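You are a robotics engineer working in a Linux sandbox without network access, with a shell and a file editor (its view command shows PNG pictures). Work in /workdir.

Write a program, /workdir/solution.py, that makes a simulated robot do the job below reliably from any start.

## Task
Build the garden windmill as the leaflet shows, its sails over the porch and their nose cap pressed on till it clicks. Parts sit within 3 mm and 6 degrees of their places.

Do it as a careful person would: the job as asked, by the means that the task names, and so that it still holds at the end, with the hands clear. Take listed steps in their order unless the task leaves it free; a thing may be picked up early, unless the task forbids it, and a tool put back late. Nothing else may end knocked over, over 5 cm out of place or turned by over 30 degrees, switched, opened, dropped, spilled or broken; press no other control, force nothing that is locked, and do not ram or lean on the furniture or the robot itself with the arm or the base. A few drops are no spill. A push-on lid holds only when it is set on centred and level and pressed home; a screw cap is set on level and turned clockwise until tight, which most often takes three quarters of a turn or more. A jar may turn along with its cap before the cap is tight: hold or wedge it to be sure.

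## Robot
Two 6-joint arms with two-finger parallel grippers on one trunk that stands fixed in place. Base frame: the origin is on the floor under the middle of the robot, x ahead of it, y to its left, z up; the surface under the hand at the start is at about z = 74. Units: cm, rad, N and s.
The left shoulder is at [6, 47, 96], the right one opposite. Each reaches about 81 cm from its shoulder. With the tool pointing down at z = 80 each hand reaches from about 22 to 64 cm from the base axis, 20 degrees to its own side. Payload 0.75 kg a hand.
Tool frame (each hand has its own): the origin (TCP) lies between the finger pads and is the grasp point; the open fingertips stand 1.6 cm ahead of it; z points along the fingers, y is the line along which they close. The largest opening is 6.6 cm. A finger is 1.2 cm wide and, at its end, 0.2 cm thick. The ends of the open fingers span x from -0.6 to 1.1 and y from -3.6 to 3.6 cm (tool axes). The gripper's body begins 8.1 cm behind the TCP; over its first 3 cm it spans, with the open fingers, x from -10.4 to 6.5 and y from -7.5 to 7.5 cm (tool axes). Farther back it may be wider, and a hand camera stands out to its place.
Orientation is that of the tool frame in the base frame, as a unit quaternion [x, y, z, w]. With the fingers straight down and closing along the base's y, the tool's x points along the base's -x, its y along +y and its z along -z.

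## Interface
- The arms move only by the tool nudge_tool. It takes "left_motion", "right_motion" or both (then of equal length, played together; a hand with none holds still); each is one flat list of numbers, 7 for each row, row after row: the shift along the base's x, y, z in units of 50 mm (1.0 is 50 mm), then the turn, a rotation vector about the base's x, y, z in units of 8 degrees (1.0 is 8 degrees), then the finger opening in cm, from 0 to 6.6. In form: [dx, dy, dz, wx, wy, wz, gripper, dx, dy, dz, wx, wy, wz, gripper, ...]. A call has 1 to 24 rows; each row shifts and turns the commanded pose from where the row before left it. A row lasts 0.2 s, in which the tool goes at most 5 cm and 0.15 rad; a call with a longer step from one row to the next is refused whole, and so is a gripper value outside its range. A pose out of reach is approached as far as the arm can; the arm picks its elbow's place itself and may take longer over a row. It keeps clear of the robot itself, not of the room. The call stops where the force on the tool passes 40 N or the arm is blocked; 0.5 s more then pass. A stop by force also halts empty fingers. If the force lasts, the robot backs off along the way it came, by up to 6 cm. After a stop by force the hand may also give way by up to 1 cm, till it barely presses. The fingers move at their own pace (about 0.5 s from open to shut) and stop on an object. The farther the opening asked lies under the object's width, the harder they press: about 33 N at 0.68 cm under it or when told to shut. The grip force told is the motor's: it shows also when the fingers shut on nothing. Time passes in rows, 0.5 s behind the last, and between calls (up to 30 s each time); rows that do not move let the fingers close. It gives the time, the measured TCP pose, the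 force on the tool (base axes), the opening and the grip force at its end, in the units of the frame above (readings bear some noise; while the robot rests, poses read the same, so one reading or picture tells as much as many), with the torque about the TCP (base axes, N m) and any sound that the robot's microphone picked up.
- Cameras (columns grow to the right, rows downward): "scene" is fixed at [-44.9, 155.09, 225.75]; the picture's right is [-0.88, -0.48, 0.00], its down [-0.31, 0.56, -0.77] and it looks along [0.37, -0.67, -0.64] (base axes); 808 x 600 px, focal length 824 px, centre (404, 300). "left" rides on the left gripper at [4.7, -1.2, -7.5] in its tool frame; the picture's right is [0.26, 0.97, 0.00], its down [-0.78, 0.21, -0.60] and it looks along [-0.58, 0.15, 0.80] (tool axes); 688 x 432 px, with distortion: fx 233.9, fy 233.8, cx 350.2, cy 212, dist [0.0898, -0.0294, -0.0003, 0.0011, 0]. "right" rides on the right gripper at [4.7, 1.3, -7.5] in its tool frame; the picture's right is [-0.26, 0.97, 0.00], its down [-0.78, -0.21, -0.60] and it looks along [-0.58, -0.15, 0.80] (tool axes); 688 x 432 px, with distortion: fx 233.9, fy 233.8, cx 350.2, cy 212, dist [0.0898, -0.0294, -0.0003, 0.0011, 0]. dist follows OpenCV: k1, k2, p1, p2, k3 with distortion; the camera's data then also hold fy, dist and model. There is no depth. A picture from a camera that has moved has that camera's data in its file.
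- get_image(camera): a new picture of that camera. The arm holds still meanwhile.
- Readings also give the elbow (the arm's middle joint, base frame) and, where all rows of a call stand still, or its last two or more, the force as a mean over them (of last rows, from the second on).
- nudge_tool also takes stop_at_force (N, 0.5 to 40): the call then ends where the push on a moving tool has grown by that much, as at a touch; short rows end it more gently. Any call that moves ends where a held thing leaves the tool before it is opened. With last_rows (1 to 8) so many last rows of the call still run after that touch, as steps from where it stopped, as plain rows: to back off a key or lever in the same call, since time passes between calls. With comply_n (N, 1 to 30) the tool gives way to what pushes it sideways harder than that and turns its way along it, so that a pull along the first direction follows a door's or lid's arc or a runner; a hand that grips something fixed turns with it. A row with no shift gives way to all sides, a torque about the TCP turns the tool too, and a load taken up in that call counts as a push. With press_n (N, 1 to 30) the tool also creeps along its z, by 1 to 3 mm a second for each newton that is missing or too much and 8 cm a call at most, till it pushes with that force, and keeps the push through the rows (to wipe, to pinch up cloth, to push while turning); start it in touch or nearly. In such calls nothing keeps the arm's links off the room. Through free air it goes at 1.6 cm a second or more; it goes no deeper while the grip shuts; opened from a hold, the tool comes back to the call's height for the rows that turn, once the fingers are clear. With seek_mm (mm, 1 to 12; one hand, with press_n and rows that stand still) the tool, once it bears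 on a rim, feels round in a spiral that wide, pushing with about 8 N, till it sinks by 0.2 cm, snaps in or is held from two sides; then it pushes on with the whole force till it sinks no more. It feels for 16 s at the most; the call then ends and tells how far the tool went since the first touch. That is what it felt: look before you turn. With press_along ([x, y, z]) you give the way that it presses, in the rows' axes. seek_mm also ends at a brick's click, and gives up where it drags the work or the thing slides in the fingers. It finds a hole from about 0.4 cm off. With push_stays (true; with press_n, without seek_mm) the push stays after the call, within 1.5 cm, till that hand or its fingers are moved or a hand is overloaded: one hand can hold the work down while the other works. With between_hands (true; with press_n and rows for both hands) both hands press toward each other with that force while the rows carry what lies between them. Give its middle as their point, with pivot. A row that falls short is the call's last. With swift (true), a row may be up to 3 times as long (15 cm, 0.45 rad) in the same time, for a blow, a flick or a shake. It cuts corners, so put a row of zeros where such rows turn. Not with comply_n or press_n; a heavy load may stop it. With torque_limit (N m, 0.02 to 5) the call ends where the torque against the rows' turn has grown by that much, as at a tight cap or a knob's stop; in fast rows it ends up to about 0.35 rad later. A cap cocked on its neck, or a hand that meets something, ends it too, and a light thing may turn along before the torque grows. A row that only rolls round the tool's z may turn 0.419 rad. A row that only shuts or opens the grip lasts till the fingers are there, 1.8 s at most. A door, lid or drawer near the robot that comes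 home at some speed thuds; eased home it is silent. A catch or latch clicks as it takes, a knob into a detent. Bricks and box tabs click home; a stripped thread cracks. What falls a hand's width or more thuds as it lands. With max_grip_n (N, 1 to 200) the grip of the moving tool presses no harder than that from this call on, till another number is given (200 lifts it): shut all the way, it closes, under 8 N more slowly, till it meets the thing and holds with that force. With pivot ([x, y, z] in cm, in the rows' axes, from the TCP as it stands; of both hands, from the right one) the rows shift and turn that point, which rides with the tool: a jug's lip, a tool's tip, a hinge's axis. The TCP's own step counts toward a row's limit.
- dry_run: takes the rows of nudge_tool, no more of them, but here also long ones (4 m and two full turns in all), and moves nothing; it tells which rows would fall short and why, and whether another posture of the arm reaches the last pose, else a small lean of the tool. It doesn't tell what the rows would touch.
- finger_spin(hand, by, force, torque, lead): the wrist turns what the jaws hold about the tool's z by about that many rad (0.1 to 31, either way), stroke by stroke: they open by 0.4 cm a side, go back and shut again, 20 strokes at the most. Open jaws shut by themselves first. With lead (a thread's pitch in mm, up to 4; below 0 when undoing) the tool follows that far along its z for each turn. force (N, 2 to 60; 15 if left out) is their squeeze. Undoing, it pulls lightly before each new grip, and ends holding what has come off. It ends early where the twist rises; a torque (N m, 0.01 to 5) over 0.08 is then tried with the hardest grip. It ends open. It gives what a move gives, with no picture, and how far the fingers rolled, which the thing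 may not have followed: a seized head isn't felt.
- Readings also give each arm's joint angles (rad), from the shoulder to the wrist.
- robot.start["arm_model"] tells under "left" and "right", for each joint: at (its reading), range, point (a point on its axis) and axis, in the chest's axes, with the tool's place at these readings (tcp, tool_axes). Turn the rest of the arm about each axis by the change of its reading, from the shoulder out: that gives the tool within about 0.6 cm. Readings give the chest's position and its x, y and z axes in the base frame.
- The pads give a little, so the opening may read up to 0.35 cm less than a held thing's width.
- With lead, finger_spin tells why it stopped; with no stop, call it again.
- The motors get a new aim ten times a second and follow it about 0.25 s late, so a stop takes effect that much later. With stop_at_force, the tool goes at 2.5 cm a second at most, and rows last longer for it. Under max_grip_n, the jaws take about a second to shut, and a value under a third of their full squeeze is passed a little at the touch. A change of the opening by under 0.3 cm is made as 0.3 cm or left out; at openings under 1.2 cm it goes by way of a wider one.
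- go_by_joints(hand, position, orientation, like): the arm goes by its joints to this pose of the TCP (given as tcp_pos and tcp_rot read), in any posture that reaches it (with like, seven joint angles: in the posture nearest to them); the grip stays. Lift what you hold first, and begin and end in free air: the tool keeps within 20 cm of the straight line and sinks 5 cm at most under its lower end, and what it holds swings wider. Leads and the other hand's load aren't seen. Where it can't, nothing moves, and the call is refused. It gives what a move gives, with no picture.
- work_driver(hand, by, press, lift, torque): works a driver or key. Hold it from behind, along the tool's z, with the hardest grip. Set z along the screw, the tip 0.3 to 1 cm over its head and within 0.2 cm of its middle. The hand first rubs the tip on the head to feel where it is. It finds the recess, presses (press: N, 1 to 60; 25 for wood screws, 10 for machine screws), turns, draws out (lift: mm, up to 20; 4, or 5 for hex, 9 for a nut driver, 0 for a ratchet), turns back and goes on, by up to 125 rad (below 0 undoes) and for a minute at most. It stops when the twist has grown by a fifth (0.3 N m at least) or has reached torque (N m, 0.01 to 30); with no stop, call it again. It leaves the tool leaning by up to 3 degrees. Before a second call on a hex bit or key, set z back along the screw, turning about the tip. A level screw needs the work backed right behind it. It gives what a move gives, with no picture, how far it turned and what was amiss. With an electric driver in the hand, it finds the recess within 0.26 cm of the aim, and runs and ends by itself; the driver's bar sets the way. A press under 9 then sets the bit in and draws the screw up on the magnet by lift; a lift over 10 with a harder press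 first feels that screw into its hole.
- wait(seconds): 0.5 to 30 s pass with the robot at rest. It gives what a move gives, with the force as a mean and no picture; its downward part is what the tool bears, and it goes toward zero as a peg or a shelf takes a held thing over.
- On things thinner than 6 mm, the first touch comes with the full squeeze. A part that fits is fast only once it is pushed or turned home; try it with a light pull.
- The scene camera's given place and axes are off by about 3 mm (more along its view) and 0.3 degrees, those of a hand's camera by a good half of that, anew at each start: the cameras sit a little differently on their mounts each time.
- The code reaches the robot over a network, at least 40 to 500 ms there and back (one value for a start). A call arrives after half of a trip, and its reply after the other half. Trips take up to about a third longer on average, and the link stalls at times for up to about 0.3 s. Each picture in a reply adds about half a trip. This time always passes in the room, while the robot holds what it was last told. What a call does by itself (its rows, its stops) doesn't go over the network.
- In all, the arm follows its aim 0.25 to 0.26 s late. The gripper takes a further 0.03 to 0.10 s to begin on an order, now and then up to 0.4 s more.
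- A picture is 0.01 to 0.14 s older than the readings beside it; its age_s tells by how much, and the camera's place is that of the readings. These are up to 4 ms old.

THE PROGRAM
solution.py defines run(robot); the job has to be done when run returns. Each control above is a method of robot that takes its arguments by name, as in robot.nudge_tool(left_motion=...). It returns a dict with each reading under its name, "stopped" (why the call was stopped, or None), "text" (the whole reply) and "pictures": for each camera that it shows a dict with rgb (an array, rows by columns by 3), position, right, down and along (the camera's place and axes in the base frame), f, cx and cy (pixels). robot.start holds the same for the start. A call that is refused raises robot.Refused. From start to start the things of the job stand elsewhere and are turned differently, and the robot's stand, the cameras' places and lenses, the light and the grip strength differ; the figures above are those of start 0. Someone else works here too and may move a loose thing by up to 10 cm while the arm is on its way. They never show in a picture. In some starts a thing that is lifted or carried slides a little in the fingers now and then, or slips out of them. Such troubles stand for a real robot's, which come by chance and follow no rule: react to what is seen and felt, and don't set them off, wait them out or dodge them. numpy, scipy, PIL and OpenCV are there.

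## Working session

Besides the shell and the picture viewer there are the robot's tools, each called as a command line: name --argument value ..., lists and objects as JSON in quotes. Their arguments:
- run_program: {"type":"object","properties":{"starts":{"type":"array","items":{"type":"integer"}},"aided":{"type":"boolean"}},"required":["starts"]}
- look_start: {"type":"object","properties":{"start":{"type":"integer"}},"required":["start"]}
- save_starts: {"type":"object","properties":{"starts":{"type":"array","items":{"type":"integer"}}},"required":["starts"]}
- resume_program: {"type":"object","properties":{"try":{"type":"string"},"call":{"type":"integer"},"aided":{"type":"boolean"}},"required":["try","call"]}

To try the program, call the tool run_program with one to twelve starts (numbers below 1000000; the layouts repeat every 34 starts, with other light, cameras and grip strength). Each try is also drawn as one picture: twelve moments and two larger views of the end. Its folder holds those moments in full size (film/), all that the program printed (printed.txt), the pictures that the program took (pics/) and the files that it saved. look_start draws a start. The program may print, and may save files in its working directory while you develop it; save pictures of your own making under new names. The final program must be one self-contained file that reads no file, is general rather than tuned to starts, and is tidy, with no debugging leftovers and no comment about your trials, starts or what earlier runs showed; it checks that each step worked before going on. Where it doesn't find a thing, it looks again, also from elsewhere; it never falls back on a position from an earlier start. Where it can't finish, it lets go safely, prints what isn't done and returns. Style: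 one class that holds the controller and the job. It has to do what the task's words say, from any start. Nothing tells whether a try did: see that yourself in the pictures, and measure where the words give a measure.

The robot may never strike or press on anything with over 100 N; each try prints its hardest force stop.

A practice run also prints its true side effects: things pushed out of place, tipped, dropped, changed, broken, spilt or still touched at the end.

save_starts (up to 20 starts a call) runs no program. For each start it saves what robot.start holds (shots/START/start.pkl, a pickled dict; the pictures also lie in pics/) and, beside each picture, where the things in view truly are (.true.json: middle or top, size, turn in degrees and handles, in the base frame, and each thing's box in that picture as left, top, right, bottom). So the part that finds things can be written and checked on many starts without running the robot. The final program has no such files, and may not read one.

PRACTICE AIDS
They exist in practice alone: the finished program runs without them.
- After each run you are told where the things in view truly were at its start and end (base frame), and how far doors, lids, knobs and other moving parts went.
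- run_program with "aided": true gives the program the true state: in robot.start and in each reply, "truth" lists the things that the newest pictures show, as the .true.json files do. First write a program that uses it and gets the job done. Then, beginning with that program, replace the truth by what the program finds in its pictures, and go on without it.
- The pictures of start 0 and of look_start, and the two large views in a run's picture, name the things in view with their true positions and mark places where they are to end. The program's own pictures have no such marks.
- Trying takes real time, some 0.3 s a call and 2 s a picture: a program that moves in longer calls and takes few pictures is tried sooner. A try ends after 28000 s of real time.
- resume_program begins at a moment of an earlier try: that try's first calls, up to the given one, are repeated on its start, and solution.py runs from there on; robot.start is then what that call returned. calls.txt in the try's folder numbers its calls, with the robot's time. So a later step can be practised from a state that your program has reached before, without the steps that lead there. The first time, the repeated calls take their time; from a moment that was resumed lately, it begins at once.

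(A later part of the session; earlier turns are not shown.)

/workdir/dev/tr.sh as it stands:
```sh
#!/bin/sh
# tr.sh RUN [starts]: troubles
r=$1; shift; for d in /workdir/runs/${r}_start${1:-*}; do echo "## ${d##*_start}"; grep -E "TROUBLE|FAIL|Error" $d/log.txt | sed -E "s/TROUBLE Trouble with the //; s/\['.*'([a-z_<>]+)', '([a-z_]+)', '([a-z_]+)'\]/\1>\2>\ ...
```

```bash
cd /workdir; for d in runs/049_start*; do echo "## ${d##*_start}"; grep -E "DROP" $d/log.txt | cut -c1-120; done; dev/tr.sh 049
```

```text
## 128
660 DROP small above [36.02 -0.97 92.53] 1.00
705 DROP floor above [36.2  -0.89 96.62] 1.00
811 DROP cream way [ 50.93 -24.24  81.43] 1.00
904 DROP red way [ 66.25 -33.65  82.11] 1.00
## 129
713 DROP medium above [36.3  -1.13 88.27] 1.00
754 DROP small way [39.14 20.73 87.63] 0.96
## 130
205 DROP deck way [45.89  2.47 82.77] 1.00
## 131
234 DROP deck above [ 36.34 -13.32  82.16] 1.00
798 DROP small above [ 36.48 -13.17  92.5 ] 1.00
## 133
329 DROP deck way [57.96 15.52 82.74] 1.00
970 DROP roof above [35.75 -1.23 98.66] 1.00
1094 DROP red way [ 46.22 -17.37  88.93] 0.55
## 134
728 DROP large hover [32.86  2.81 83.39] 1.00
789 DROP medium above [32.76  2.55 88.26] 1.00
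829 DROP small way [32.86 26.62 87.22] 0.99
888 DROP floor hover [32.72  2.41 95.71] 1.00
1008 DROP cream way [ 32.78  -7.51 103.3 ] 0.14
## 137
681 DROP large hover [ 42.02 -13.23  83.02] 1.00
798 DROP floor above [ 42.46 -13.51  96.46] 1.00
## 138
202 DROP deck way [44.3   6.08 82.66] 1.00
## 139
751 DROP large hover [ 36.71 -13.13  83.41] 1.00
817 DROP medium hover [ 36.2  -13.22  87.9 ] 1.00
1085 DROP red way [ 50.65 -39.15  78.76] 0.99
## 140
72 DROP cream way [ 40.65 -23.47  77.44] 1.00
226 DROP deck way [55.72 14.   81.12] 1.00
690 DROP medium way [44.47 21.94 82.84] 1.00
## 141
648 DROP large hover [36.09  5.48 83.42] 1.00
686 DROP medium way [41.01 33.26 83.45] 0.98
880 DROP roof hover [35.98  5.52 98.12] 1.00
## 142
378 DROP deck hover [38.58 -6.94 81.51] 1.00
853 DROP large above [38.78 -7.06 83.94] 1.00
951 DROP floor above [38.82 -7.15 96.71] 1.00
1159 DROP red way [ 58.62 -42.19  80.1 ] 1.00
## 128
539 railing 5: the jaws did not get round the railing 5. carry>take>reach_for
661 small: forced drop. insert>hover>spill
706 floor: forced drop. insert>hover>spill
812 cream: forced drop. travel>follow>spill
905 red: forced drop. travel>follow>spill
## 129
648 large: the jaws missed the large. carry>take>shut
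714 medium: forced drop. insert>hover>spill
755 small: forced drop. travel>follow>spill
796 small: the small is not where it was. carry>take>reach_for 840 880 925
## 130
58 foot: the right hand has met something. edge_to>set_aim>check_move
110 foot: the foot is not where it was. ['place_foot', 'slide_foot', 'reach_for']
206 deck: forced drop. travel>follow>spill
220 deck: the deck is not where it was. carry>take>reach_for 235 249 263
## 131
235 deck: forced drop. insert>hover>spill
704 large: the large is not where it was. carry>take>reach_for
799 small: forced drop. insert>hover>spill
## 133
330 deck: forced drop. travel>follow>spill
971 roof: forced drop. insert>hover>spill
1095 red: forced drop. travel>follow>spill
## 134
682 large: the move was cut short (stopped in row 7 (left hand): the held thing left the tool; the commanded pose is now the measured one). drive>drive>check_move
703 large: the move was cut short (stopped in row 20 (left hand): the held thing left the tool; the commanded pose is now the measured one). drive>drive>check_move
729 large: forced drop. insert>hover>spill
790 medium: forced drop. insert>hover>spill
830 small: forced drop. travel>follow>spill
889 floor: forced drop. insert>hover>spill
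1009 cream: forced drop. travel>follow>spill
1043 cream: the cream is nowhere to be seen. []
1073 cream: no hand can take the cream to its place. ['advance'] 1073 1073
## 137
406 railing 6: the jaws did not get round the railing 6. carry>take>reach_for
682 large: forced drop. insert>hover>spill
799 floor: forced drop. insert>hover>spill
## 138
203 deck: forced drop. travel>follow>spill
215 deck: the deck is not where it was. carry>take>reach_for 228 241 254
## 139
752 large: forced drop. insert>hover>spill
818 medium: forced drop. insert>hover>spill
1086 red: forced drop. travel>follow>spill
## 140
51 foot: the cream is not where it was. carry>take>reach_for
73 foot: forced drop. travel>follow>spill
227 deck: forced drop. travel>follow>spill
691 medium: forced drop. travel>follow>spill
725 medium: the medium is nowhere to be seen. [] 757 789 821
## 141
649 large: forced drop. insert>hover>spill
687 medium: forced drop. travel>follow>spill
881 roof: forced drop. insert>hover>spill
## 142
379 deck: forced drop. insert>hover>spill
854 large: forced drop. insert>hover>spill
952 floor: forced drop. insert>hover>spill
1160 red: forced drop. travel>follow>spill
1228 nose: no hand can take the nose to its place. ['advance'] 1228 1228 1228 1228
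```

```bash
cd /workdir && sed -n 1,330p src/h_job.py
```

```text
    # ------------------------------------------------------------ finding parts

    def survey(self):
        """Pictures of the whole table from both hands; after the first time, from other places."""
        views = []
        for x, y, heading, pitch in OUTLOOKS + self.random.uniform((-5, 0, -25, -8), (0, 4, 25, 0)) * bool(self.parts or self.failures):
            for hand, side in zip(HANDS, (1, -1)):
                tools = upright(x, side * y, np.array([106, 115]), side * heading * DEG) @ spin(Y, np.pi - pitch * DEG)
                postures = solve_joints(inv(SHOULDERS[hand]) @ tools)
                usable = (joint_room(postures) > 0) & (self.clearance(hand, postures, hand_balls(WIDEST), self.obstacles()) > 2)
                if usable.any():
                    self.travel(hand, postures[usable.argmax()])
                    views.append(self.snap(hand))
        return views

    def take_stock(self):
        views = self.survey()
        self.anchor_cameras(views)
        for name in SEARCH_ORDER:
            found = self.discover(views, name, self.on_table)
            if name != "leaflet" and (not found or found.merit < SURE):
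                self.unsure.append(name)
        self.learn_from(views, [name for name in self.parts if name != "leaflet"])
        for name in self.parts.keys() & LOOKALIKES:
            self.face_right_way(views, name)
        self.unsure = [name for name in self.unsure if name not in self.parts or not self.search_near(name)]

    def search_near(self, name):
        """Looks for a part afresh round the place where it should be; one that was aloft may lie on other things."""
        x, y, z = place_of(self.pose_of(name))
        views = list(self.look_around(np.array([x, y, max(z - 5, TABLE)])))
        return self.discover(views, name, lambda points: self.on_table(points) & (length(points[..., :2] - (x, y)) < 25),
                             self.aloft(name))

    def nearer_hand(self, point):
        """The hand nearer to a point, after the other one has made room."""
        hand = HANDS[int(point[Y] < 0)]
        self.park(OTHER[hand])
        return hand

    def look_around(self, point, axis=UP, distance=28):
        """Pictures of a place, taken nearly along an axis, each from another side and with the camera turned another way."""
        hand = self.nearer_hand(point)
        postures = self.viewpoints(hand, point, distance)
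        cameras = self.camera(hand, postures)
        sights = unit(place_of(cameras) - point)
        merits = np.abs(sights @ axis) * (sights[:, Z] > 0.4)
        for _ in range(min(3, len(postures))):
            best = merits.argmax()
            self.travel(hand, postures[best])
            yield self.snap(hand)
            turned, aside = length(cameras[:, :3, X] - cameras[best, :3, X]), length(sights - sights[best])
            merits = np.min([merits, 0.6 * turned, 0.5 + 0.7 * aside], axis=0)

    def make_out_front(self, name):
        """Looks at the ends of a nearly symmetric part till it is clear which way it faces."""
        pose, views = self.pose_of(name), []
        for view in self.look_around(apply(pose, [MODELS[name].middle])[0], pose[:3, Y], 15 + MODELS[name].radius):
            views.append(view)
            self.observe(view, name, upset=self.upset_of(name)[name])
            self.face_right_way(views, name)
            if not self.reversible[name]:
                return
        self.reversible[name] = False

    def review(self, name):
        """Looks at a part from several sides; gives whether it is still there, and notes if it has risen from its seat."""
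        point, eyes, score = apply(self.pose_of(name), [MODELS[name].middle])[0], [], 0
        hand, loose = self.nearer_hand(point), name in FITTINGS + ["deck"] and self.mounted(name)
        while len(eyes) < 3 and abs(score) < 2 and (posture := self.vantage(hand, point, [name], eyes)) is not None:
            self.travel(hand, posture)
            view = self.look(hand, **self.upset_of(name), **({name: (JOLT, np.eye(4))} if loose else {}))
            eyes.append(place_of(view.pose))
            score += 1 if name in view.found else -1
        self.trace("review", name, score)
        if loose and score > 0 and not self.sits(name, SEATS[name]):
            self.parts[name].seat = None
        self.reviewed = name if score > 0 else None
        return score > 0

    def find(self, name):
        """Looks for a part where it should be, then round that place, then all over the table."""
        if name in self.parts:
            dropped = self.aloft(name) and not self.parts[name].on
            if not dropped and self.review(name):
                return
            base = self.chain(name)[-1]
            name = base if base != name and not self.review(base) else name
            self.unsure += [other for other in self.pile(name)[1:] if not self.parts[other].seat]
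            if self.search_near(name):
                return
        if not self.discover(self.survey(), name, self.on_table):
            raise RuntimeError(f"the {name} is nowhere to be seen")

    # ------------------------------------------------------------ handling parts

    def holds(self, hand):
        return self.arms[hand].load and self.arms[hand].width > 0.2

    def check_load(self, hand, **upsets):
        """Sees how the part lies in the fingers now, also through the other hand's camera if that stands by.

        Gives the parts that were seen well. A hand's own camera sees a flat part edge on, which tells little.
        """
        arm, seen = self.arms[hand], set()
        if not self.holds(hand):
            raise RuntimeError(f"the {arm.load} has left the hand")
        self.loosen(arm.load, (0.01, 0.003, 0.01, 0.003 / arm.grip.width, 0.005, 0.001), inv(self.hold(hand)) @ PAD)
        for eye in (OTHER[hand], hand):
            if eye == hand and arm.grip.width < 0.6:
                seen |= set(self.look(eye, **upsets).found) - {arm.load}
            elif not self.arms[eye].parked:
                seen |= set(self.look(eye, **upsets, **{arm.load: (SLIP, inv(self.hold(hand)) @ PAD)}).found)
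        return seen

    def base_tips(self, hand, seat):
        """Looks at the held part and its seat; gives whether the base has tipped, or may have."""
        hinged = {} if seat.hinge is None else {seat.on: (TIP, seat.hinge)}
        seen = self.check_load(hand, **hinged)
        return any(base not in seen or length(self.off_seat(base, SEATS[base])[3:5]) > 0.04 for base in hinged)

    def reach_for(self, name, hand, grip):
        """Brings the open jaws round a part, looking at it on the way."""
        arm, upsets, miss = self.arms[hand], self.upset_of(name), np.zeros(3)
        self.travel(hand, self.posture(hand, drawn_back(self.pose_of(name) @ grip.pose, UP, STAND_OFF)))
        for base, (spread, axes) in upsets.items():
            self.loosen(base, np.multiply(spread, 0.1), axes)
        if not {self.reviewed, *self.look(hand, **upsets).found} & set(self.chain(name)):
            raise RuntimeError(f"the {name} is not where it was")
        arm.grip, self.reviewed = grip, None
        self.set_jaws(hand, grip.opening)
        self.glide(hand, drawn_back(self.pose_of(name) @ grip.pose, UP, 1.0))
        for allowed in (0.3, 0.5):
            self.edge_to(hand, self.posture(hand, shifted(self.pose_of(name) @ grip.pose, np.clip(0.6 * miss, -0.4, 0.4))))
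            self.look(hand)
            self.trace("at grip", untwist(inv(self.pose_of(name) @ grip.pose @ PAD) @ self.tool(hand) @ PAD))
            miss = place_of((self.pose_of(name) @ grip.pose - self.tool(hand)) @ PAD)
            if length(miss) < allowed:
                return
        raise RuntimeError(f"the jaws did not get round the {name}")

    def relax(self, hand):
        """Takes the strain off an arm where it stands."""
        self.arms[hand].push[:] = 0
        self.set_aim(hand, self.aims(hand, self.arms[hand].joints, 0))

    def shut(self, name, hand):
        """Shuts the jaws and checks by their opening that they have met the part."""
        arm = self.arms[hand]
        self.set_jaws(hand, 0)
        if not -0.35 < arm.width - arm.grip.width < 0.2 + 3 * abs(arm.grip.skew):
            raise RuntimeError(f"the jaws missed the {name}")

    def take(self, name, hand, grip):
        """Grips a part, which the jaws centre and square up between them."""
        arm, part = self.arms[hand], self.parts[name]
        self.reach_for(name, hand, grip)
        arm.origin, arm.tries = spot_at(part.pose), 3
        if part.seat:
            arm.origin = changed(part.seat, pose=inv(self.pose_of(part.on)) @ part.pose)
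        self.shut(name, hand)
        base = part.on
        self.pass_to(name, hand)
        if base in FIXTURES + SAILS:
            self.loosen(base, (0.1, 0.1, 0.005, 0.001, 0.001, 0.015))
        if grip.skew:
            part.pose = part.pose @ spin(Z, grip.skew - np.copysign(cocking(grip, arm.width), grip.skew))
            self.loosen(name, JOLT)
            return self.check_load(hand)
        pad = grip.pose @ PAD
        self.loosen(name, (0.03, 0.2, 0.03, 0.05, 0.01, 0.05), pad)
        motion = np.zeros((6, len(self.doubt)))
        motion[:, self.slots[name]] = adjoint(inv(pad))
        motion[:, self.slots[hand, "mount"]] = adjoint(inv(part.pose @ pad))
        self.pin(motion, untwist(inv(PAD) @ self.hold(hand) @ pad), (9, 0.04, 9, 0.005 + 0.03 / grip.width, 9, 0.008))

    def over_seat(self, hand, seat, offset):
        """The tool's pose that holds its part so far off a seat, in the axes of its entry."""
        return shifted(self.seat_pose(seat), self.entry(seat)[:3, :3] @ offset) @ inv(self.hold(hand))

    def watch(self, hand, seat):
        """Brings the other hand's camera to a new place from which it sees the held part meet its seat."""
        name, eye = self.arms[hand].load, OTHER[hand]
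        posture = self.vantage(eye, place_of(self.entry(seat)), [name, seat.on or name],
                               [] if self.arms[eye].parked else [place_of(self.camera(eye))],
                               place_of(self.seat_pose(seat) - self.pose_of(name)))
        if posture is not None:
            self.travel(eye, posture)
            seen = self.check_load(hand)
            if seat.on and not seen & set(self.pile(self.chain(seat.on)[-1])):
                self.unsure.append(seat.on)
                raise RuntimeError(f"the {seat.on} is not where it was")

    def hover(self, hand, seat, spot, trim):
        """Holds the part still at a spot off the seat, and learns by how much the aim has to be trimmed for that.

        Gives whether the base has stayed at rest.
        """
        name = self.arms[hand].load
        for _ in range(4):
            if spot[Z] > seat.rim:
                self.poise(hand, self.over_seat(hand, seat, spot + trim), 0.5 * self.entry(seat)[:3, Z])
            else:
                self.edge_to(hand, self.posture(hand, self.over_seat(hand, seat, spot + trim)))
            trim -= 0.5 * np.clip(self.off_seat(name, seat)[:3] - spot, -0.3, 0.3) * (spot[Z] > seat.rim)
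            if self.base_tips(hand, seat):
                self.trace("tips", self.off_seat(name, seat))
                return False
            off = self.off_seat(name, seat)
            self.trace("hover", spot, off, trim)
            if (np.abs(off - np.r_[spot, 0, 0, 0]) < np.add(seat.play, (0.03, 0.03, 0.13, 0.02, 0.02, 0.01))).all():
                break
        return True

    def lower(self, hand, seat, spot, trim):
        """Feels toward the seat in short steps, which press only lightly, till the part stops or its base gives way."""
        name, start, stalls, gives = self.arms[hand].load, self.entry(seat), 0, False
        off = self.off_seat(name, seat)
        while stalls < 2 and off[Z] > seat.short + 0.04 and not gives:
            aside = spot[:2] + np.clip(off[:2] - spot[:2], -0.25, 0.25) * (off[Z] < min(seat.rim, 1.2) - 0.25)
            depth = max(off[Z] - (0.25 if seat.yields else 0.35), seat.short - 0.1) - 0.15 * stalls
            self.edge_to(hand, self.posture(hand, self.over_seat(hand, seat, np.r_[aside, depth] + trim)))
            if seat.yields and self.off_seat(name, seat)[Z] < seat.rim - 0.1:
                self.allow_lean(seat)
                gives = self.base_tips(hand, seat) or place_of(inv(start) @ self.entry(seat))[Z] < -0.25
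            before, off = off, self.off_seat(name, seat)
            stalls = stalls + 1 if before[Z] - off[Z] < 0.1 else 0
            self.trace("lower", off, place_of(inv(start) @ self.entry(seat)))
        if not seat.yields:
            self.check_load(hand)

    def hold_serves(self, hand, seat):
        """Whether the hand can take its part into a seat as it lies in the fingers now."""
        arm = self.arms[hand]
        posture = self.joints_for(hand, self.over_seat(hand, seat, np.zeros(3))[None])
        return joint_room(posture) > -0.08 and self.clearance(hand, posture, hand_balls(arm.width), self.obstacles([arm.load]), True) > -0.3

    def insert(self, hand, seat):
        """Offers the held part to its seat, each time where the opening most likely is, till it is in."""
        name, trim = self.arms[hand].load, np.zeros(3)
        height = min(self.off_seat(name, seat)[Z] + 0.3, seat.rim + 0.25)
        guesses = self.random.normal(size=(500, 2)) * self.random.choice([0.05, 0.1, 0.16], (500, 1))
        guesses[0] = 0
        weights = np.ones(len(guesses))
        for attempt in range(14):
            if seat.on and attempt in (2, 6, 10):
                if height > seat.rim:
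                    self.glide(hand, self.over_seat(hand, seat, np.r_[0.25 * seat.start[:2], seat.rim + 1]))
                self.watch(hand, seat)
            if seat is not self.arms[hand].origin and not self.hold_serves(hand, seat):
                raise RuntimeError(f"the {name} has slid too far in the fingers")
            spot = np.r_[guesses[(fits_in(guesses[:, None] - guesses, 0.03) @ weights).argmax() * (attempt > 2)], height]
            clear = self.hover(hand, seat, spot, trim)
            if clear:
                self.lower(hand, seat, spot, trim)
            off = self.off_seat(name, seat)
            if off[Z] < seat.enough:
                return
            weights *= 1 - 0.8 * fits_in(guesses - off[:2], 0.02)
            height = min(off[Z] + 0.4, seat.rim + (0.25 if clear else 1))
            self.settle()
            self.edge_to(hand, self.posture(hand, self.over_seat(hand, seat, np.r_[off[:2], height] + trim)), True)
        self.unsure.append(seat.on or name)
        raise RuntimeError(f"the {name} does not go in")

    def squeeze(self, hand, give):
        """Pushes the hands toward each other along the shaft, ever harder, till the nose clicks or they have closed in by `give`."""
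        other, along = OTHER[hand], -self.entry(SEATS["nose"])[:3, Z]
        homes, trims = {side: self.tool(side) for side in HANDS}, dict.fromkeys(HANDS, 0)
        force, felt, rise = 0.0, 0.0, 2.0
        for turn in range(60):
            gone = {side: place_of(self.tool(side) - homes[side]) for side in HANDS}
            sunk = (gone[hand] - gone[other]) @ along
            self.trace("press", force, sunk, gone[hand] @ self.pose_of("roof")[:3, :3], gone[other] @ self.pose_of("roof")[:3, :3], felt)
            if self.snapped or turn > 35 or felt > 34 or sunk > give:
                rise = -6.0
            if rise < 0 and force == 0:
                break
            steady = max(length(gone[other]), length(gone[hand] - sunk * along)) < 0.3
            force, aims = max(0.0, force + rise * (steady or rise < 0)), {}
            for side, sign in ((hand, 1), (other, -1)):
                self.arms[side].push[:3] = sign * force * along
                due = self.posture(side, shifted(homes[side], along * sunk * (sign > 0)))
                miss = due - self.arms[side].joints
                trims[side] += 0.5 * (miss - np.clip(miss, -0.002, 0.002))
                aims[side] = [self.aims(side, due, 0) + trims[side]]
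            reply = self.drive(**aims)
            felt = max(length(reply[f"{side}_wrist_force"]) for side in HANDS)

    def point_at_nose(self, hand):
        """Leaves the nose on its pin and brings the shut fingertips up to its dome."""
        arm, seat = self.arms[hand], SEATS["nose"]
        grip, out = arm.grip, self.entry(seat)[:3, Z]
        self.let_go(hand, out)
        self.seat("nose", changed(seat, pose=seat.pose @ move(z=0.15), play=(0.05, 0.05, 0.1, 0.04, 0.04, 0.02)))
        self.allow_lean(seat)
        self.look(hand)
        arm.grip = grip
        self.set_jaws(hand, 0)
        tool = self.tool(hand)
        tips = tool @ PAD @ move(np.clip(-3 * out @ tool[:3, X], -0.45, 0.45), 0, 0.3)
        tool = shifted(tool, place_of(self.pose_of("nose") @ move(z=MODELS["nose"].high[Z]) - tips))
        self.glide(hand, shifted(tool, 0.7 * out))
        self.edge_to(hand, self.posture(hand, tool))
        self.trace("dome", untwist(inv(tool) @ self.tool(hand)), self.off_seat("nose", seat))

    def press_home(self, hand):
        """Presses the nose on till it clicks, while the other hand holds the cap against it.

        If it slides in the jaws before it clicks, the fingertips push it the rest of the way.
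        """
        other, plan = OTHER[hand], self.backing(self.pose_of("roof"), self.obstacles())[HANDS.index(hand)]
        if not plan:
            raise RuntimeError("no hand can hold the cap")
        self.reach_for("roof", other, plan.grip)
        self.shut("roof", other)
        self.squeeze(hand, 0.5)
        if not self.snapped:
            self.point_at_nose(hand)
            self.squeeze(hand, 1.0)
        self.let_go(other, UP)

    def let_go(self, hand, out):
        """Opens the jaws and draws them back, as nearly by this direction as the arm's reach allows."""
        arm = self.arms[hand]
        if arm.load:
            self.pass_to(arm.load, None)
        self.relax(hand)
        self.set_jaws(hand, arm.grip.opening)
```

```bash
cd /workdir && sed -n 331,560p src/h_job.py
```

```text
        arm.grip, tool = None, self.tool(hand)
        self.back_off(hand, [drawn_back(tool, way, share * STAND_OFF) for share in (1, 0.5) for way in (out, UP)])
        self.open_wide(hand)

    def confirm(self, hand, name, seat):
        """Sees whether a part that has been let go sits in its seat."""
        self.settle()
        self.enter(name, self.seat_pose(seat), np.add(seat.play, (0.07, 0.07, 0.12, 0.02, 0.02, 0.02)), seat.on, seat.lead)
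        seen = [other for eye in (hand, OTHER[hand]) if not self.arms[eye].parked
                for other in self.look(eye, **{name: (JOLT, seat.lead)} if eye == hand else {}).found]
        self.trace("left", name, name in seen, self.off_seat(name, seat))
        if seat.hinge is not None and seat.on not in seen:
            self.unsure.insert(0, seat.on)
        if not (name in seen and self.sits(name, seat) or self.review(name) and self.sits(name, seat)):
            raise RuntimeError(f"the {name} does not sit right")
        self.parts[name].seat = seat if seat.on else None

    def sits(self, name, seat):
        off = self.off_seat(name, seat)
        if seat is SEATS["nose"]:
            return self.snapped
        return not seat.on or length(off[:3] * (0.5, 0.5, 1)) < 0.25 and length(off[3:5 if name == "finial" else 6]) < 5 * DEG

    def deliver(self, hand, seat):
        """Takes the held part into a seat and leaves it there."""
        name = self.arms[hand].load
        if not self.entered(name, seat):
            out = self.entry(SEATS[name])[:3, Z] if self.entered(name, SEATS[name]) else UP
            self.back_off(hand, [shifted(self.tool(hand), share * LIFT * out) for share in (1, 0.5)], 0.7)
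            self.park(OTHER[hand])
            self.check_load(hand)
            self.trace("held", self.arms[hand].width, untwist(inv(PAD) @ self.hold(hand) @ self.arms[hand].grip.pose @ PAD))
            self.travel(hand, self.posture(hand, self.over_seat(hand, seat, seat.start)), 2.5)
            if not {name, seat.on or name} <= self.check_load(hand) or seat.on == "shaft":
                self.watch(hand, seat)
            self.glide(hand, self.over_seat(hand, seat, np.r_[0.25 * seat.start[:2], seat.rim + 1]))
        self.insert(hand, seat)
        self.arms[hand].tries = 0
        if seat is SEATS["nose"] and not self.snapped:
            self.press_home(hand)
        self.let_go(hand, self.entry(seat)[:3, Z])
        self.confirm(hand, name, seat)

    def carry(self, name, stations):
        """Takes a part on the first leg of a way through these stations; gives whether there is such a way."""
        for skew in np.array([0] if stations[0].seats[0].on else [0, 12, -12, 22, -22, 32, -32]) * DEG:
            plan = self.choose(self.source(name, skew), *stations)
            if plan:
                grip, seat = plan.grip, stations[0].seats[plan.end]
                self.trace("plan", name, "to", seat.on, "skew", skew, plan.hand, plan.cost, grip.width, grip.pose[Z, X])
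                if skew:
                    grip = Bag(pose=spin(Z, skew) @ grip.pose, width=grip.width, skew=skew, opening=WIDEST)
                self.park(OTHER[plan.hand])
                if not self.entered(name, seat):
                    self.relabel(name, MODELS[name].likes[plan.start])
                self.unsure.append(name)
                self.take(name, plan.hand, grip)
                self.deliver(plan.hand, seat)
                self.unsure.remove(name)
                return True
        return False

    def set_aside(self, name, keep_off=()):
        """Takes a part, and first what lies on it, to a place where it is out of the way."""
        for top in self.pile(name)[::-1]:
            if not self.carry(top, [self.free_spots(top, keep_off)]):
                raise RuntimeError(f"no hand can take the {top} away")

    def advance(self, name):
        """Takes a part to its seat or, where no grip allows that, to a place from which one does."""
        for top in self.pile(name)[1:]:
            if not self.parts[top].seat:
                self.set_aside(top)
        goal = self.goal(name, [SEATS[name]])
        for side, plan in enumerate(self.backing(self.pose_of("roof"), self.obstacles()) if name == "nose" else ()):
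            goal.table[side] += plan.cost if plan else np.inf
        if not any(self.carry(name, [self.free_spots(name) for _ in range(relays)] + [goal]) for relays in range(3)):
            raise RuntimeError(f"no hand can take the {name} to its place")

    def slide_foot(self, there):
        """Drags the foot by its peg toward a stance, as far as one grip allows. It is too heavy to lift."""
        way = drag_way(stance_of(self.pose_of("foot")), there)
        station = self.station("foot", standing(way))
        while True:
            counts = np.isfinite(station.table).cumprod(1).sum(1)
            costs = np.where(np.isfinite(station.table), station.table, 0).max(1) - counts
            side, number = divmod(costs.argmin(), costs.shape[1])
            if counts[side, number] < 2:
                raise RuntimeError("no hand can slide the foot")
            if all(self.has_room(station, side, k, number) for k in range(counts[side, number])):
                break
        hand, grip = HANDS[side], station.thing.grips[number]
        self.park(OTHER[hand])
        self.unsure.append("foot")
        self.reach_for("foot", hand, grip)
        self.shut("foot", hand)
        self.trace("slide", way[0], there, counts[side, number], hand, grip.pose[Z, X])
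        for step, tool in zip(np.diff(way, axis=0), station.tools[1:counts[side, number], number]):
            self.arms[hand].push[[0, 1, 5]] = DRAG * unit(step * SCRAPE) * SCRAPE
            held = inv(self.tool(hand)) @ self.pose_of("foot")
            self.glide(hand, tool, 1.2)
            self.relax(hand)
            self.enter("foot", standing(stance_of(self.tool(hand) @ held)), np.multiply(NUDGE, 0.4))
            if "foot" not in self.look(hand, **self.upset_of("foot")).found:
                raise RuntimeError("the foot has not followed the hand")
            slip = untwist(inv(self.pose_of("foot") @ grip.pose @ PAD) @ self.tool(hand) @ PAD)
            self.trace("slid", step, step[:2] @ tool[:2, :2], stance_of(self.pose_of("foot")), slip, self.arms[hand].width)
            if length(slip * (1, 1, 1, 3, 3, 3)) > 0.65:
                break
        self.let_go(hand, UP)
        self.unsure.remove("foot")

    def true_up(self):
        """Moves the cap back over the foot's middle, from where the pushing has left it in the play of the joints."""
        plan = min(filter(None, self.backing(self.pose_of("roof"), self.obstacles())), key=lambda plan: plan.cost, default=None)
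        if not plan:
            return
        hand, eye = plan.hand, OTHER[plan.hand]
        self.park(eye)
        self.reach_for("roof", hand, plan.grip)
        self.shut("roof", hand)
        posture = self.vantage(eye, place_of(self.pose_of("small")), ["foot", "floor", "red"])
        if posture is not None:
            self.travel(eye, posture)
        for _ in range(4):
            self.settle()
            seen = {name for side in HANDS for name in self.look(side).found}
            foot = self.pose_of("foot")
            cap, hub = inv(foot) @ self.pose_of("floor"), place_of(inv(self.pose_of("floor")) @ self.pose_of("red"))
            lean = upright(*place_of(cap)[:2], 0, yaw_of(cap) + np.clip(-hub[X] / hub[Y], -0.7 * DEG, 0.7 * DEG))
            self.trace("lean", place_of(cap), hub, yaw_of(cap) / DEG)
            if length(apply(lean, [0 * hub, hub]) - [0 * hub, hub]).max() < 0.1 or not seen & {"floor", *SAILS}:
                break
            self.edge_to(hand, self.posture(hand, foot @ inv(foot @ lean) @ self.tool(hand)), True)
        self.let_go(hand, UP)

    def place_foot(self):
        """Slides the foot to where the hands can reach all seats, after clearing its way."""
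        for slack in (1.2, 1.2, 0.6, 0.3):
            site = self.site()
            self.trace("site", stance_of(self.pose_of("foot")), site.legs, site.blockers, site.cost)
            if not site.legs:
                break
            for name in sorted(site.blockers, key=lambda name: len(self.pile(name))):
                self.set_aside(name, site.way[::3])
            for leg in np.repeat(site.legs, 10, axis=0):
                if length(stance_change(stance_of(self.pose_of("foot")), leg) * SCRAPE) > slack:
                    self.slide_foot(leg)
        self.sited = True

    # ------------------------------------------------------------ the whole job

    def free_hands(self):
        """Puts back what the hands hold and takes them away from whatever they touch."""
        for hand, arm in sorted(self.arms.items(), key=lambda item: bool(item[1].load)):
            if self.holds(hand) and arm.tries:
                arm.tries -= 1
                self.deliver(hand, arm.origin)
            elif arm.grip:
                self.let_go(hand, -self.tool(hand)[:3, Z])

    def inspect(self):
        """Looks the mill over from both sides, and marks each loose fitting that isn't seen for a closer look."""
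        point, seen = place_of(self.pose_of("deck")), set()
        for hand in HANDS:
            self.park(OTHER[hand])
            posture = self.vantage(hand, point, [name for name in FITTINGS if name not in seen])
            if posture is not None:
                self.travel(hand, posture)
                seen.update(self.look(hand).found)
        self.trace("unseen", set(STEPS) - seen)
        self.unsure += [name for name in FITTINGS if name not in seen]

    def steps_left(self):
        """What is still to be mounted, in the leaflet's order; of the railings, the farthest from the rack come first."""
        left = [name for name in STEPS if not self.mounted(name)]
        if left and left[0] in RAILINGS:
            rack = place_of(self.pose_of("rack"))
            left.sort(key=lambda name: -length(place_of(self.seat_pose(SEATS[name])) - rack) if name in RAILINGS else 0)
        return left

    def build(self):
        """Works through the steps; after trouble it frees the hands, finds the parts again and goes on."""
        step, checks = "survey", []
        while self.failures.count(step) < PATIENCE:
            try:
                self.free_hands()
                if self.table is None:
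                    self.take_stock()
                elif self.unsure:
                    self.find(self.unsure[0])
                    self.unsure.pop(0)
                elif any(self.reversible.values()):
                    self.make_out_front(max(self.reversible, key=self.reversible.get))
                elif not self.sited:
                    step = "foot"
                    self.place_foot()
                elif self.snapped and not self.mounted("nose"):
                    self.seat("nose", SEATS["nose"])
                elif self.steps_left():
                    step, checks = self.steps_left()[0], [self.true_up, self.inspect]
                    self.advance(step)
                elif checks:
                    checks.pop(0)()
                else:
                    break
            except Exception as trouble:
                print(f"Trouble with the {step}: {trouble}.")
                self.failures.append(step)
        self.leave()

    def leave(self):
        """Lets go, takes the hands clear and tells how far the job has got."""
        for _ in range(6):
            try:
                self.free_hands()
                for hand in HANDS:
                    self.park(hand)
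                break
            except Exception as trouble:
                print(f"Trouble in taking the hands clear: {trouble}.")
        left = self.steps_left()
        print(f"Not done: {', '.join(left)}." if left else "The windmill is built and its nose cap has clicked.")


def run(robot):
    Windmill(robot).build()
```

```bash
cd /workdir && cat src/g_plan.py
```

```text
    # ------------------------------------------------------------ planning

    def obstacles(self, but=()):
        wall = [] if self.table is None else [(SHED_WALL, self.table)]
        return [(part.model.bulk, self.pose_of(name)) for name, part in self.parts.items() if name not in but] + wall

    def arm_balls(self, hand, postures, balls, told=False):
        """Centres, for each posture, and radii of the forearm's balls and of these, which ride with the tool.

        They are where they are believed to be, or where the robot's own readings tell.
        """
        arm = self.arms[hand]
        base, frames = (SHOULDERS[hand], joint_frames(postures)) if told else (arm.base, joint_frames(postures + arm.offsets))
        centres = [apply(base @ frames[j], some[:, :3]) for j, some in ((3, FOREARM_BALLS), (5, balls))]
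        return np.concatenate(centres, -2), np.r_[FOREARM_BALLS[:, 3], balls[:, 3]]

    def clearance(self, hand, postures, balls, obstacles, alone=False):
        """For each posture, how near the arm comes to the obstacles, the table, the robot's base or the other arm."""
        centres, radii = self.arm_balls(hand, postures, balls)
        gap = np.min([gaps(centres, radii, obstacles), (centres[..., Z] - radii).min(1) - TABLE,
                      gaps(*self.arm_balls(hand, postures, balls, True), [(PLATFORM, np.eye(4))])], axis=0)
        other = self.arms[OTHER[hand]]
        theirs = self.arm_balls(OTHER[hand], other.joints, np.vstack([HAND_BALLS, finger_balls(other.width)]))
        for centre, size in () if alone else zip(*theirs):
            near = length(centres[:, -1] - centre) < 35
            gap[near] = np.minimum(gap[near], (length(centres[near] - centre) - radii).min(1) - size - 0.5)
        return gap

    def body(self, hand):
        """The balls that stand for a hand and what it holds."""
        arm = self.arms[hand]
        if not arm.load:
            return hand_balls(max(arm.width, arm.opening))
        return np.vstack([hand_balls(arm.width), load_balls(self.parts[arm.load].model, self.hold(hand))])

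    def hold(self, hand):
        """The pose of the held part in the tool's axes."""
        return self.arms[hand].mount @ self.parts[self.arms[hand].load].pose

    def route(self, hand, goal):
        """Postures that lead to the goal well clear of everything; ways grow from both ends till two of them meet."""
        arm = self.arms[hand]
        balls, obstacles, ends = self.body(hand), self.obstacles([arm.load]), np.array([arm.joints, goal])
        places, least = place_of(self.tool(hand, ends)), self.clearance(hand, ends, balls, obstacles)

        def clear(start, end):
            track = np.linspace(start, end, int(strides(np.linspace(start, end, 9), 1, 0.07).sum()) + 2)
            away = np.maximum(length(place_of(self.tool(hand, track))[:, None] - places), length(track[:, None] - ends) / 0.1)
            needed = np.minimum(np.interp(attempt, (60, 400), (1.8, 0.8)), (least - 0.3 + away / (4 + attempt / 8)).min(1))
            return all((self.clearance(hand, track[some], balls, obstacles) > needed[some]).all()
                       for some in (np.s_[::-6], np.s_[:]))

        ways = [[end[None]] for end in ends]
        for attempt in range(1000):
            ours, theirs = ways[attempt % 2], ways[1 - attempt % 2]
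            way, daring = ours[self.random.integers(len(ours)) * (attempt > 8)], min(attempt // 9, 3)
            if attempt:
                tool, (rise, back, fold) = self.tool(hand, way[-1]), self.random.random(3)
                shift = UP * (16 * rise ** 2 if daring else 2.5 * attempt + 1)
                shift += daring * (self.random.normal(size=3) * (2, 2, 1) - 4 * back * tool[:3, Z])
                stop = self.joints_for(hand, shifted(tool, shift))
                if attempt > 60 and attempt % 4 > 1:
                    stop = way[-1] + self.random.normal(size=6) * self.random.random(6) * 0.4
                stop = np.clip(stop, JOINT_LOW, JOINT_HIGH)
                way = np.vstack([way, stop + (PARKED - stop) * fold ** 4 * (daring > 0)])
                if not clear(*way[-2:]):
                    continue
                ours.append(way)
            for other in sorted(theirs, key=lambda other: length(other[-1] - way[-1]))[:5]:
                if clear(way[-1], other[-1]):
                    stops = np.vstack([way, other[::-1]])[::-1 if attempt % 2 else 1]
                    return resample(stops, np.arange(len(stops)), np.arange(8 * len(stops) - 7) / 8)
        raise RuntimeError("there is no clear way")

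    def open_wide(self, hand, *postures):
        """Opens empty jaws, for the camera's sake, as far as they stay clear here and in these postures."""
        if not self.arms[hand].grip:
            postures, obstacles = np.array([self.arms[hand].joints, *postures]), self.obstacles()
            self.set_jaws(hand, max(np.linspace(WIDEST, 1.6, 6), key=lambda opening: min(
                0.8, *self.clearance(hand, postures, hand_balls(opening), obstacles))))

    def travel(self, hand, goal, pace=3.5):
        self.open_wide(hand, goal)
        self.follow(hand, self.route(hand, goal), pace)
        self.open_wide(hand)

    def park(self, hand):
        if not self.arms[hand].parked:
            self.travel(hand, PARKED)
            self.arms[hand].parked = True

    def viewpoints(self, hand, point, distance):
        """Clear postures in which the hand's camera has this point just beyond the fingertips."""
        heading, pitch, roll = np.mgrid[0:360:20, -20:90:20, -150:151:75].reshape(3, -1) * DEG
        tools = spin(Z, heading) @ spin(Y, np.pi - pitch) @ spin(Z, roll)
        target = self.arms[hand].mount @ spin(X, 20 * DEG) @ move(z=distance)
        postures = self.joints_for(hand, shifted(tools, point - place_of(tools @ target)))
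        postures = postures[joint_room(postures) > 0.1]
        return postures[self.clearance(hand, postures, hand_balls(WIDEST), self.obstacles()) > 2.5]

    def vantage(self, hand, point, names, but=(), sweep=np.zeros(3)):
        """The clear posture from which the hand's camera tells best where these parts are around a point, if any.

        It leaves the other hand and its load room to move by `sweep`.
        """
        postures = np.vstack([self.viewpoints(hand, point, distance) for distance in (14, 19, 26)])
        cameras, other = self.camera(hand, postures), self.arms[OTHER[hand]]
        sights = place_of(cameras) - point
        centres, radii = self.arm_balls(OTHER[hand], other.joints, HAND_BALLS)
        lines = point + np.linspace(0, 1, 12)[:, None, None, None] * sights[:, None]
        usable = (length(lines - centres) > radii + 1).all((0, 2)) & (unit(sights)[:, Z] > 0.25)
        for eye in but:
            usable &= unit(sights) @ unit(eye - point) < 0.85
        for share in (0.5, 1) if other.load and len(postures) else ():
            nearer = self.joints_for(hand, shifted(self.tool(hand, postures), -share * sweep))
            usable &= self.clearance(hand, nearer, hand_balls(WIDEST), [(MODELS[other.load].bulk, self.pose_of(other.load))]) > 2
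        best = Bag(doubt=np.inf, posture=None)
        for k in self.random.permutation(np.flatnonzero(usable))[:40]:
            view, doubt = changed(self.arms[hand].view, pose=cameras[k], jaws=self.jaws(cameras[k])), 0
            for name in names:
                pose = self.pose_of(name)
                motion = visible_edges(view, self.scene_of(view, name)).motion @ adjoint(inv(pose) @ move(*point))
                doubt += np.trace(inv(0.1 * motion.T @ motion + np.diag(np.repeat([0.3, 0.05], 3) ** -2))[:3, :3])
            doubt *= 1 + 0.2 * np.abs(postures[k] - self.arms[hand].joints).max()
            if doubt < best.doubt:
                best = Bag(doubt=doubt, posture=postures[k])
        return best.posture

    def strain(self, hand, tools, out, spare):
        """The cost of holding these tool poses and of leaving them by `out`.

        It is infinite beyond the joints' range, and where the arm hasn't so much reach to spare.
        """
        stations = np.array([tools, shifted(tools, out), drawn_back(tools, out, STAND_OFF)])
        room = joint_room(self.joints_for(hand, stations)).min(0)
        left = REACH - length(place_of(stations @ inv(LINKS[5]) - self.arms[hand].base)).max(0)
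        return np.where((room > 0.02) & (left > spare), 1.5 * (np.exp(-np.abs(room) / 0.15) + np.exp(-np.abs(left))), np.inf)

    def station(self, name, poses, out=LIFT * UP, costs=0, obstacles=None, spare=0):
        """Poses at which a part may be taken or left, with the cost of each hand's grips at each."""
        thing = MODELS[name]
        tools = poses[:, None] @ np.array([grip.pose for grip in thing.grips])
        table = np.array([self.strain(hand, tools, out, spare) for hand in HANDS]) + np.reshape(costs, (-1, 1))
        table += [grip.cost / 2 for grip in thing.grips]
        return Bag(thing=thing, poses=poses, out=out, spare=spare, tools=tools, table=table, tested=np.zeros(table.shape, bool),
                   obstacles=self.obstacles(self.pile(name)) if obstacles is None else obstacles)

    def source(self, name, skew=0):
        """The station where a part lies, to be gripped askew by this angle; after failures, chance has a say in the grip."""
        station = self.station(name, self.pose_of(name) @ MODELS[name].likes @ spin(Z, skew))
        station.table += self.random.random((2, 1, len(station.thing.grips))) * 0.5 * self.failures.count(name)
        return station

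    def goal(self, name, seats, costs=0):
        station = self.station(name, np.array([self.seat_pose(seat) for seat in seats]),
                               self.entry(seats[0])[:3, :3] @ seats[0].start, costs)
        station.seats = seats
        return station

    def has_room(self, station, side, number, grip):
        """Whether the hand can come to a grip at a station, shut and leave it; if not, that grip is struck."""
        tool, hand, thing = station.tools[number, grip], HANDS[side], station.thing
        if not station.tested[side, number, grip]:
            same = np.abs(station.tools - tool).max((2, 3)) < 0.01
            station.tested[side, same] = True
            postures = self.joints_for(hand, drawn_back(tool, station.out, np.array([0, 0.4, 1])[:, None] * STAND_OFF))
            tests = ((postures, thing.grips[grip].opening, [(thing.bulk, station.poses[number])]),
                     (postures[:1], thing.grips[grip].width + 0.4, []))
            if any(self.clearance(hand, some, hand_balls(opening, station.spare), station.obstacles + own, True).min() < 0.1
                   for some, opening, own in tests):
                station.table[side, same] = np.inf
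        return np.isfinite(station.table[side, number, grip])

    def choose(self, *stations):
        """The first leg of the cheapest way to carry a part from station to station, or None."""
        while True:
            legs, rest = [], 0
            for here, there in list(zip(stations, stations[1:]))[::-1]:
                arriving = there.table + np.reshape(rest, (-1, 1))
                leaving = here.table + arriving.min(1, keepdims=True)
                legs, rest = [(here, there, leaving, arriving)] + legs, leaving.min((0, 2))
            if np.isinf(rest.min()):
                return None
            number, stops = rest.argmin(), []
            for here, there, leaving, arriving in legs:
                side, grip = divmod(leaving[:, number].argmin(), leaving.shape[2])
                stops.append((here, side, number, grip))
                number = arriving[side, :, grip].argmin()
                stops.append((there, side, number, grip))
            if all(self.has_room(*stop) for stop in stops):
                (here, side, start, grip), (_, _, end, _) = stops[:2]
                return Bag(cost=rest.min(), hand=HANDS[side], grip=here.thing.grips[grip], start=start, end=end)

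    def free_spots(self, name, keep_off=()):
        """The station of the places where a part may wait: its holder, or clear spots of the table, best upright."""
        if name in HOLDERS:
            holders = [HOLDERS[name]] + [SEATS[other] for other in RAILINGS if name in RAILINGS and not self.mounted(other)]
            return self.goal(name, [changed(seat, pose=seat.pose @ like) for seat in holders for like in MODELS[name].likes])
        rests, rolls = np.array([np.eye(4), *TOPPLED.get(name, [])]), name == "finial"
        stances = self.random.uniform((22, -60, -np.pi), (68, 60, np.pi), (12000, 3))
        balls = np.vstack([load_balls(MODELS[name], rest) for rest in rests])
        balls = balls[np.unique((balls[:, :2] / 1.5).round(), axis=0, return_index=True)[1]]
        centres = apply(standing(stances), balls[:, :3] * (1, 1, 0))
        gap = gaps(centres, balls[:, 3], self.obstacles([name]) + [(YARD, pose) for pose in (self.pose_of("foot"), *keep_off)], 6)
        clear = np.flatnonzero((gap > 1.8) & self.on_table(centres, 8 if rolls else 3).all(1))
        clear = np.sort(clear[np.unique(stances[clear] // (4, 4, 1.6), axis=0, return_index=True)[1]])[:300]
        if not len(clear):
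            raise RuntimeError(f"there is no room for the {name}")
        poses = standing(stances[clear]) @ rests[clear % len(rests)]
        costs = 2 * np.exp(rolls - gap[clear] / 2) + 0.01 * length(place_of(poses - self.pose_of(name))) + 2 * (1 - poses[:, Z, Z])
        return self.goal(name, [spot_at(pose) for pose in poses], costs)

    def backing(self, roof, obstacles, spare=0):
        """For each hand, the grip with which the other one can hold the cap against it, or None."""
        plans = []
        for side in range(2):
            station = self.station("cap", roof[None], obstacles=obstacles, spare=spare)
            station.table[side] = np.inf
            plans.append(self.choose(station, station))
        return plans

    def toil(self, foot, sources, spare, limit=np.inf, moved=()):
        """How awkward the building is with the foot within `spare` of this pose; the count ends past the limit."""
        poses, total = dict(foot=foot), 0
        for name in STEPS:
            poses[name] = poses[SEATS[name].on] @ SEATS[name].pose
        fixtures = self.obstacles(poses)
        for name, source in sources.items():
            seat, mill = SEATS[name], [(MODELS[other].bulk, poses[other]) for other in list(poses)[:STEPS.index(name) + 1]]
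            goal = self.station(name, poses[name][None], (poses[name] @ seat.lead)[:3, :3] @ seat.start, 0, fixtures + mill, spare)
            for side, plan in enumerate(self.backing(poses["roof"], fixtures + mill, spare) if name == "nose" else ()):
                goal.table[side] += plan.cost if plan else np.inf
            nearer = spare * unit(place_of(source.poses[0] - foot))
            source = changed(source, table=source.table.copy(), tested=source.tested & False,
                             obstacles=fixtures + [(bulk, shifted(pose, nearer)) for bulk, pose in mill])
            direct = name not in moved and self.choose(source, goal)
            if name == "deck":  # too wide to be passed from hand to hand on the crowded table
                goal.table[int(place_of(source.poses[0])[Y] > 0)] = np.inf
            plan = direct or self.choose(goal, goal)
            total += plan.cost if plan else np.inf
            if plan and not direct and name not in moved:
                walled_in = np.isfinite(sources[name].table).any() and not self.choose(source, source)
                total += DETOUR * (20 if name in ("shaft", "finial") else 8 if walled_in else 1)
            if total >= limit:
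                break
        return total

    def site(self):
        """The best place to build: the stances that lead the foot there, and the parts that lie in its way."""
        here = stance_of(self.pose_of("foot"))
        sources = {name: self.source(name) for name in sorted(STEPS, key=lambda name: len(MODELS[name].grips))}
        names = FIXTURES + [name for name in STEPS if not self.parts[name].seat]
        outlines = [apply(self.pose_of(name), MODELS[name].bulk.points) * (1, 1, 0) for name in names]
        outlines = [some[np.unique(some.round(), axis=0, return_index=True)[1]] for some in outlines]
        first, points = np.cumsum([0] + [len(some) for some in outlines[:-1]]), np.vstack(outlines)

        def room(stances):
            x, y, _ = np.abs(apply(inv(standing(stances)), points)).T
            return np.minimum.reduceat(np.maximum(x, y).min(1), first) - 7.5

        needed = np.minimum(room(here[None]) - 0.2, [4 if name == "finial" else 1.5 for name in names])
        best = Bag(cost=self.toil(standing(here), sources, 1.2), legs=[], way=[], blockers=[])
        moves = stance_change(here, np.mgrid[30:50:3, -28:18:3, -np.pi:np.pi:20 * DEG].reshape(3, -1).T)
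        efforts = 4 + 0.1 * length(moves * (1, 1, 5))
        for effort, change in sorted(zip(efforts, moves.tolist())):
            there, options = here + change, []
            if effort + 4 > best.cost or not self.on_table(there[None], 9):
                continue
            crowding = np.minimum.reduceat(length(points[:, :2] - there[:2]), first) < 12
            for legs in ([there], [np.r_[there[:2], here[2]], there], [np.r_[here[:2], there[2]], there]):
                way = resample([here, *legs], np.linspace(0, 1, len(legs) + 1), np.linspace(0, 1, 25))
                blockers = [name for name, hit, near in zip(names, room(way) < needed, crowding)
                            if hit or near and name in STEPS[2:]]
                if not set(blockers) & set(FIXTURES):
                    options.append(Bag(cost=effort + 0.3 * len(legs) + DETOUR * len(blockers), legs=legs,
                                       way=standing(way), blockers=blockers))
            option = min(options, key=lambda option: option.cost, default=best)
            if option.cost + 4 < best.cost:
                option.cost += self.toil(standing(there), sources, 2.5, best.cost - option.cost, option.blockers)
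                best = min(best, option, key=lambda option: option.cost)
        return best
```

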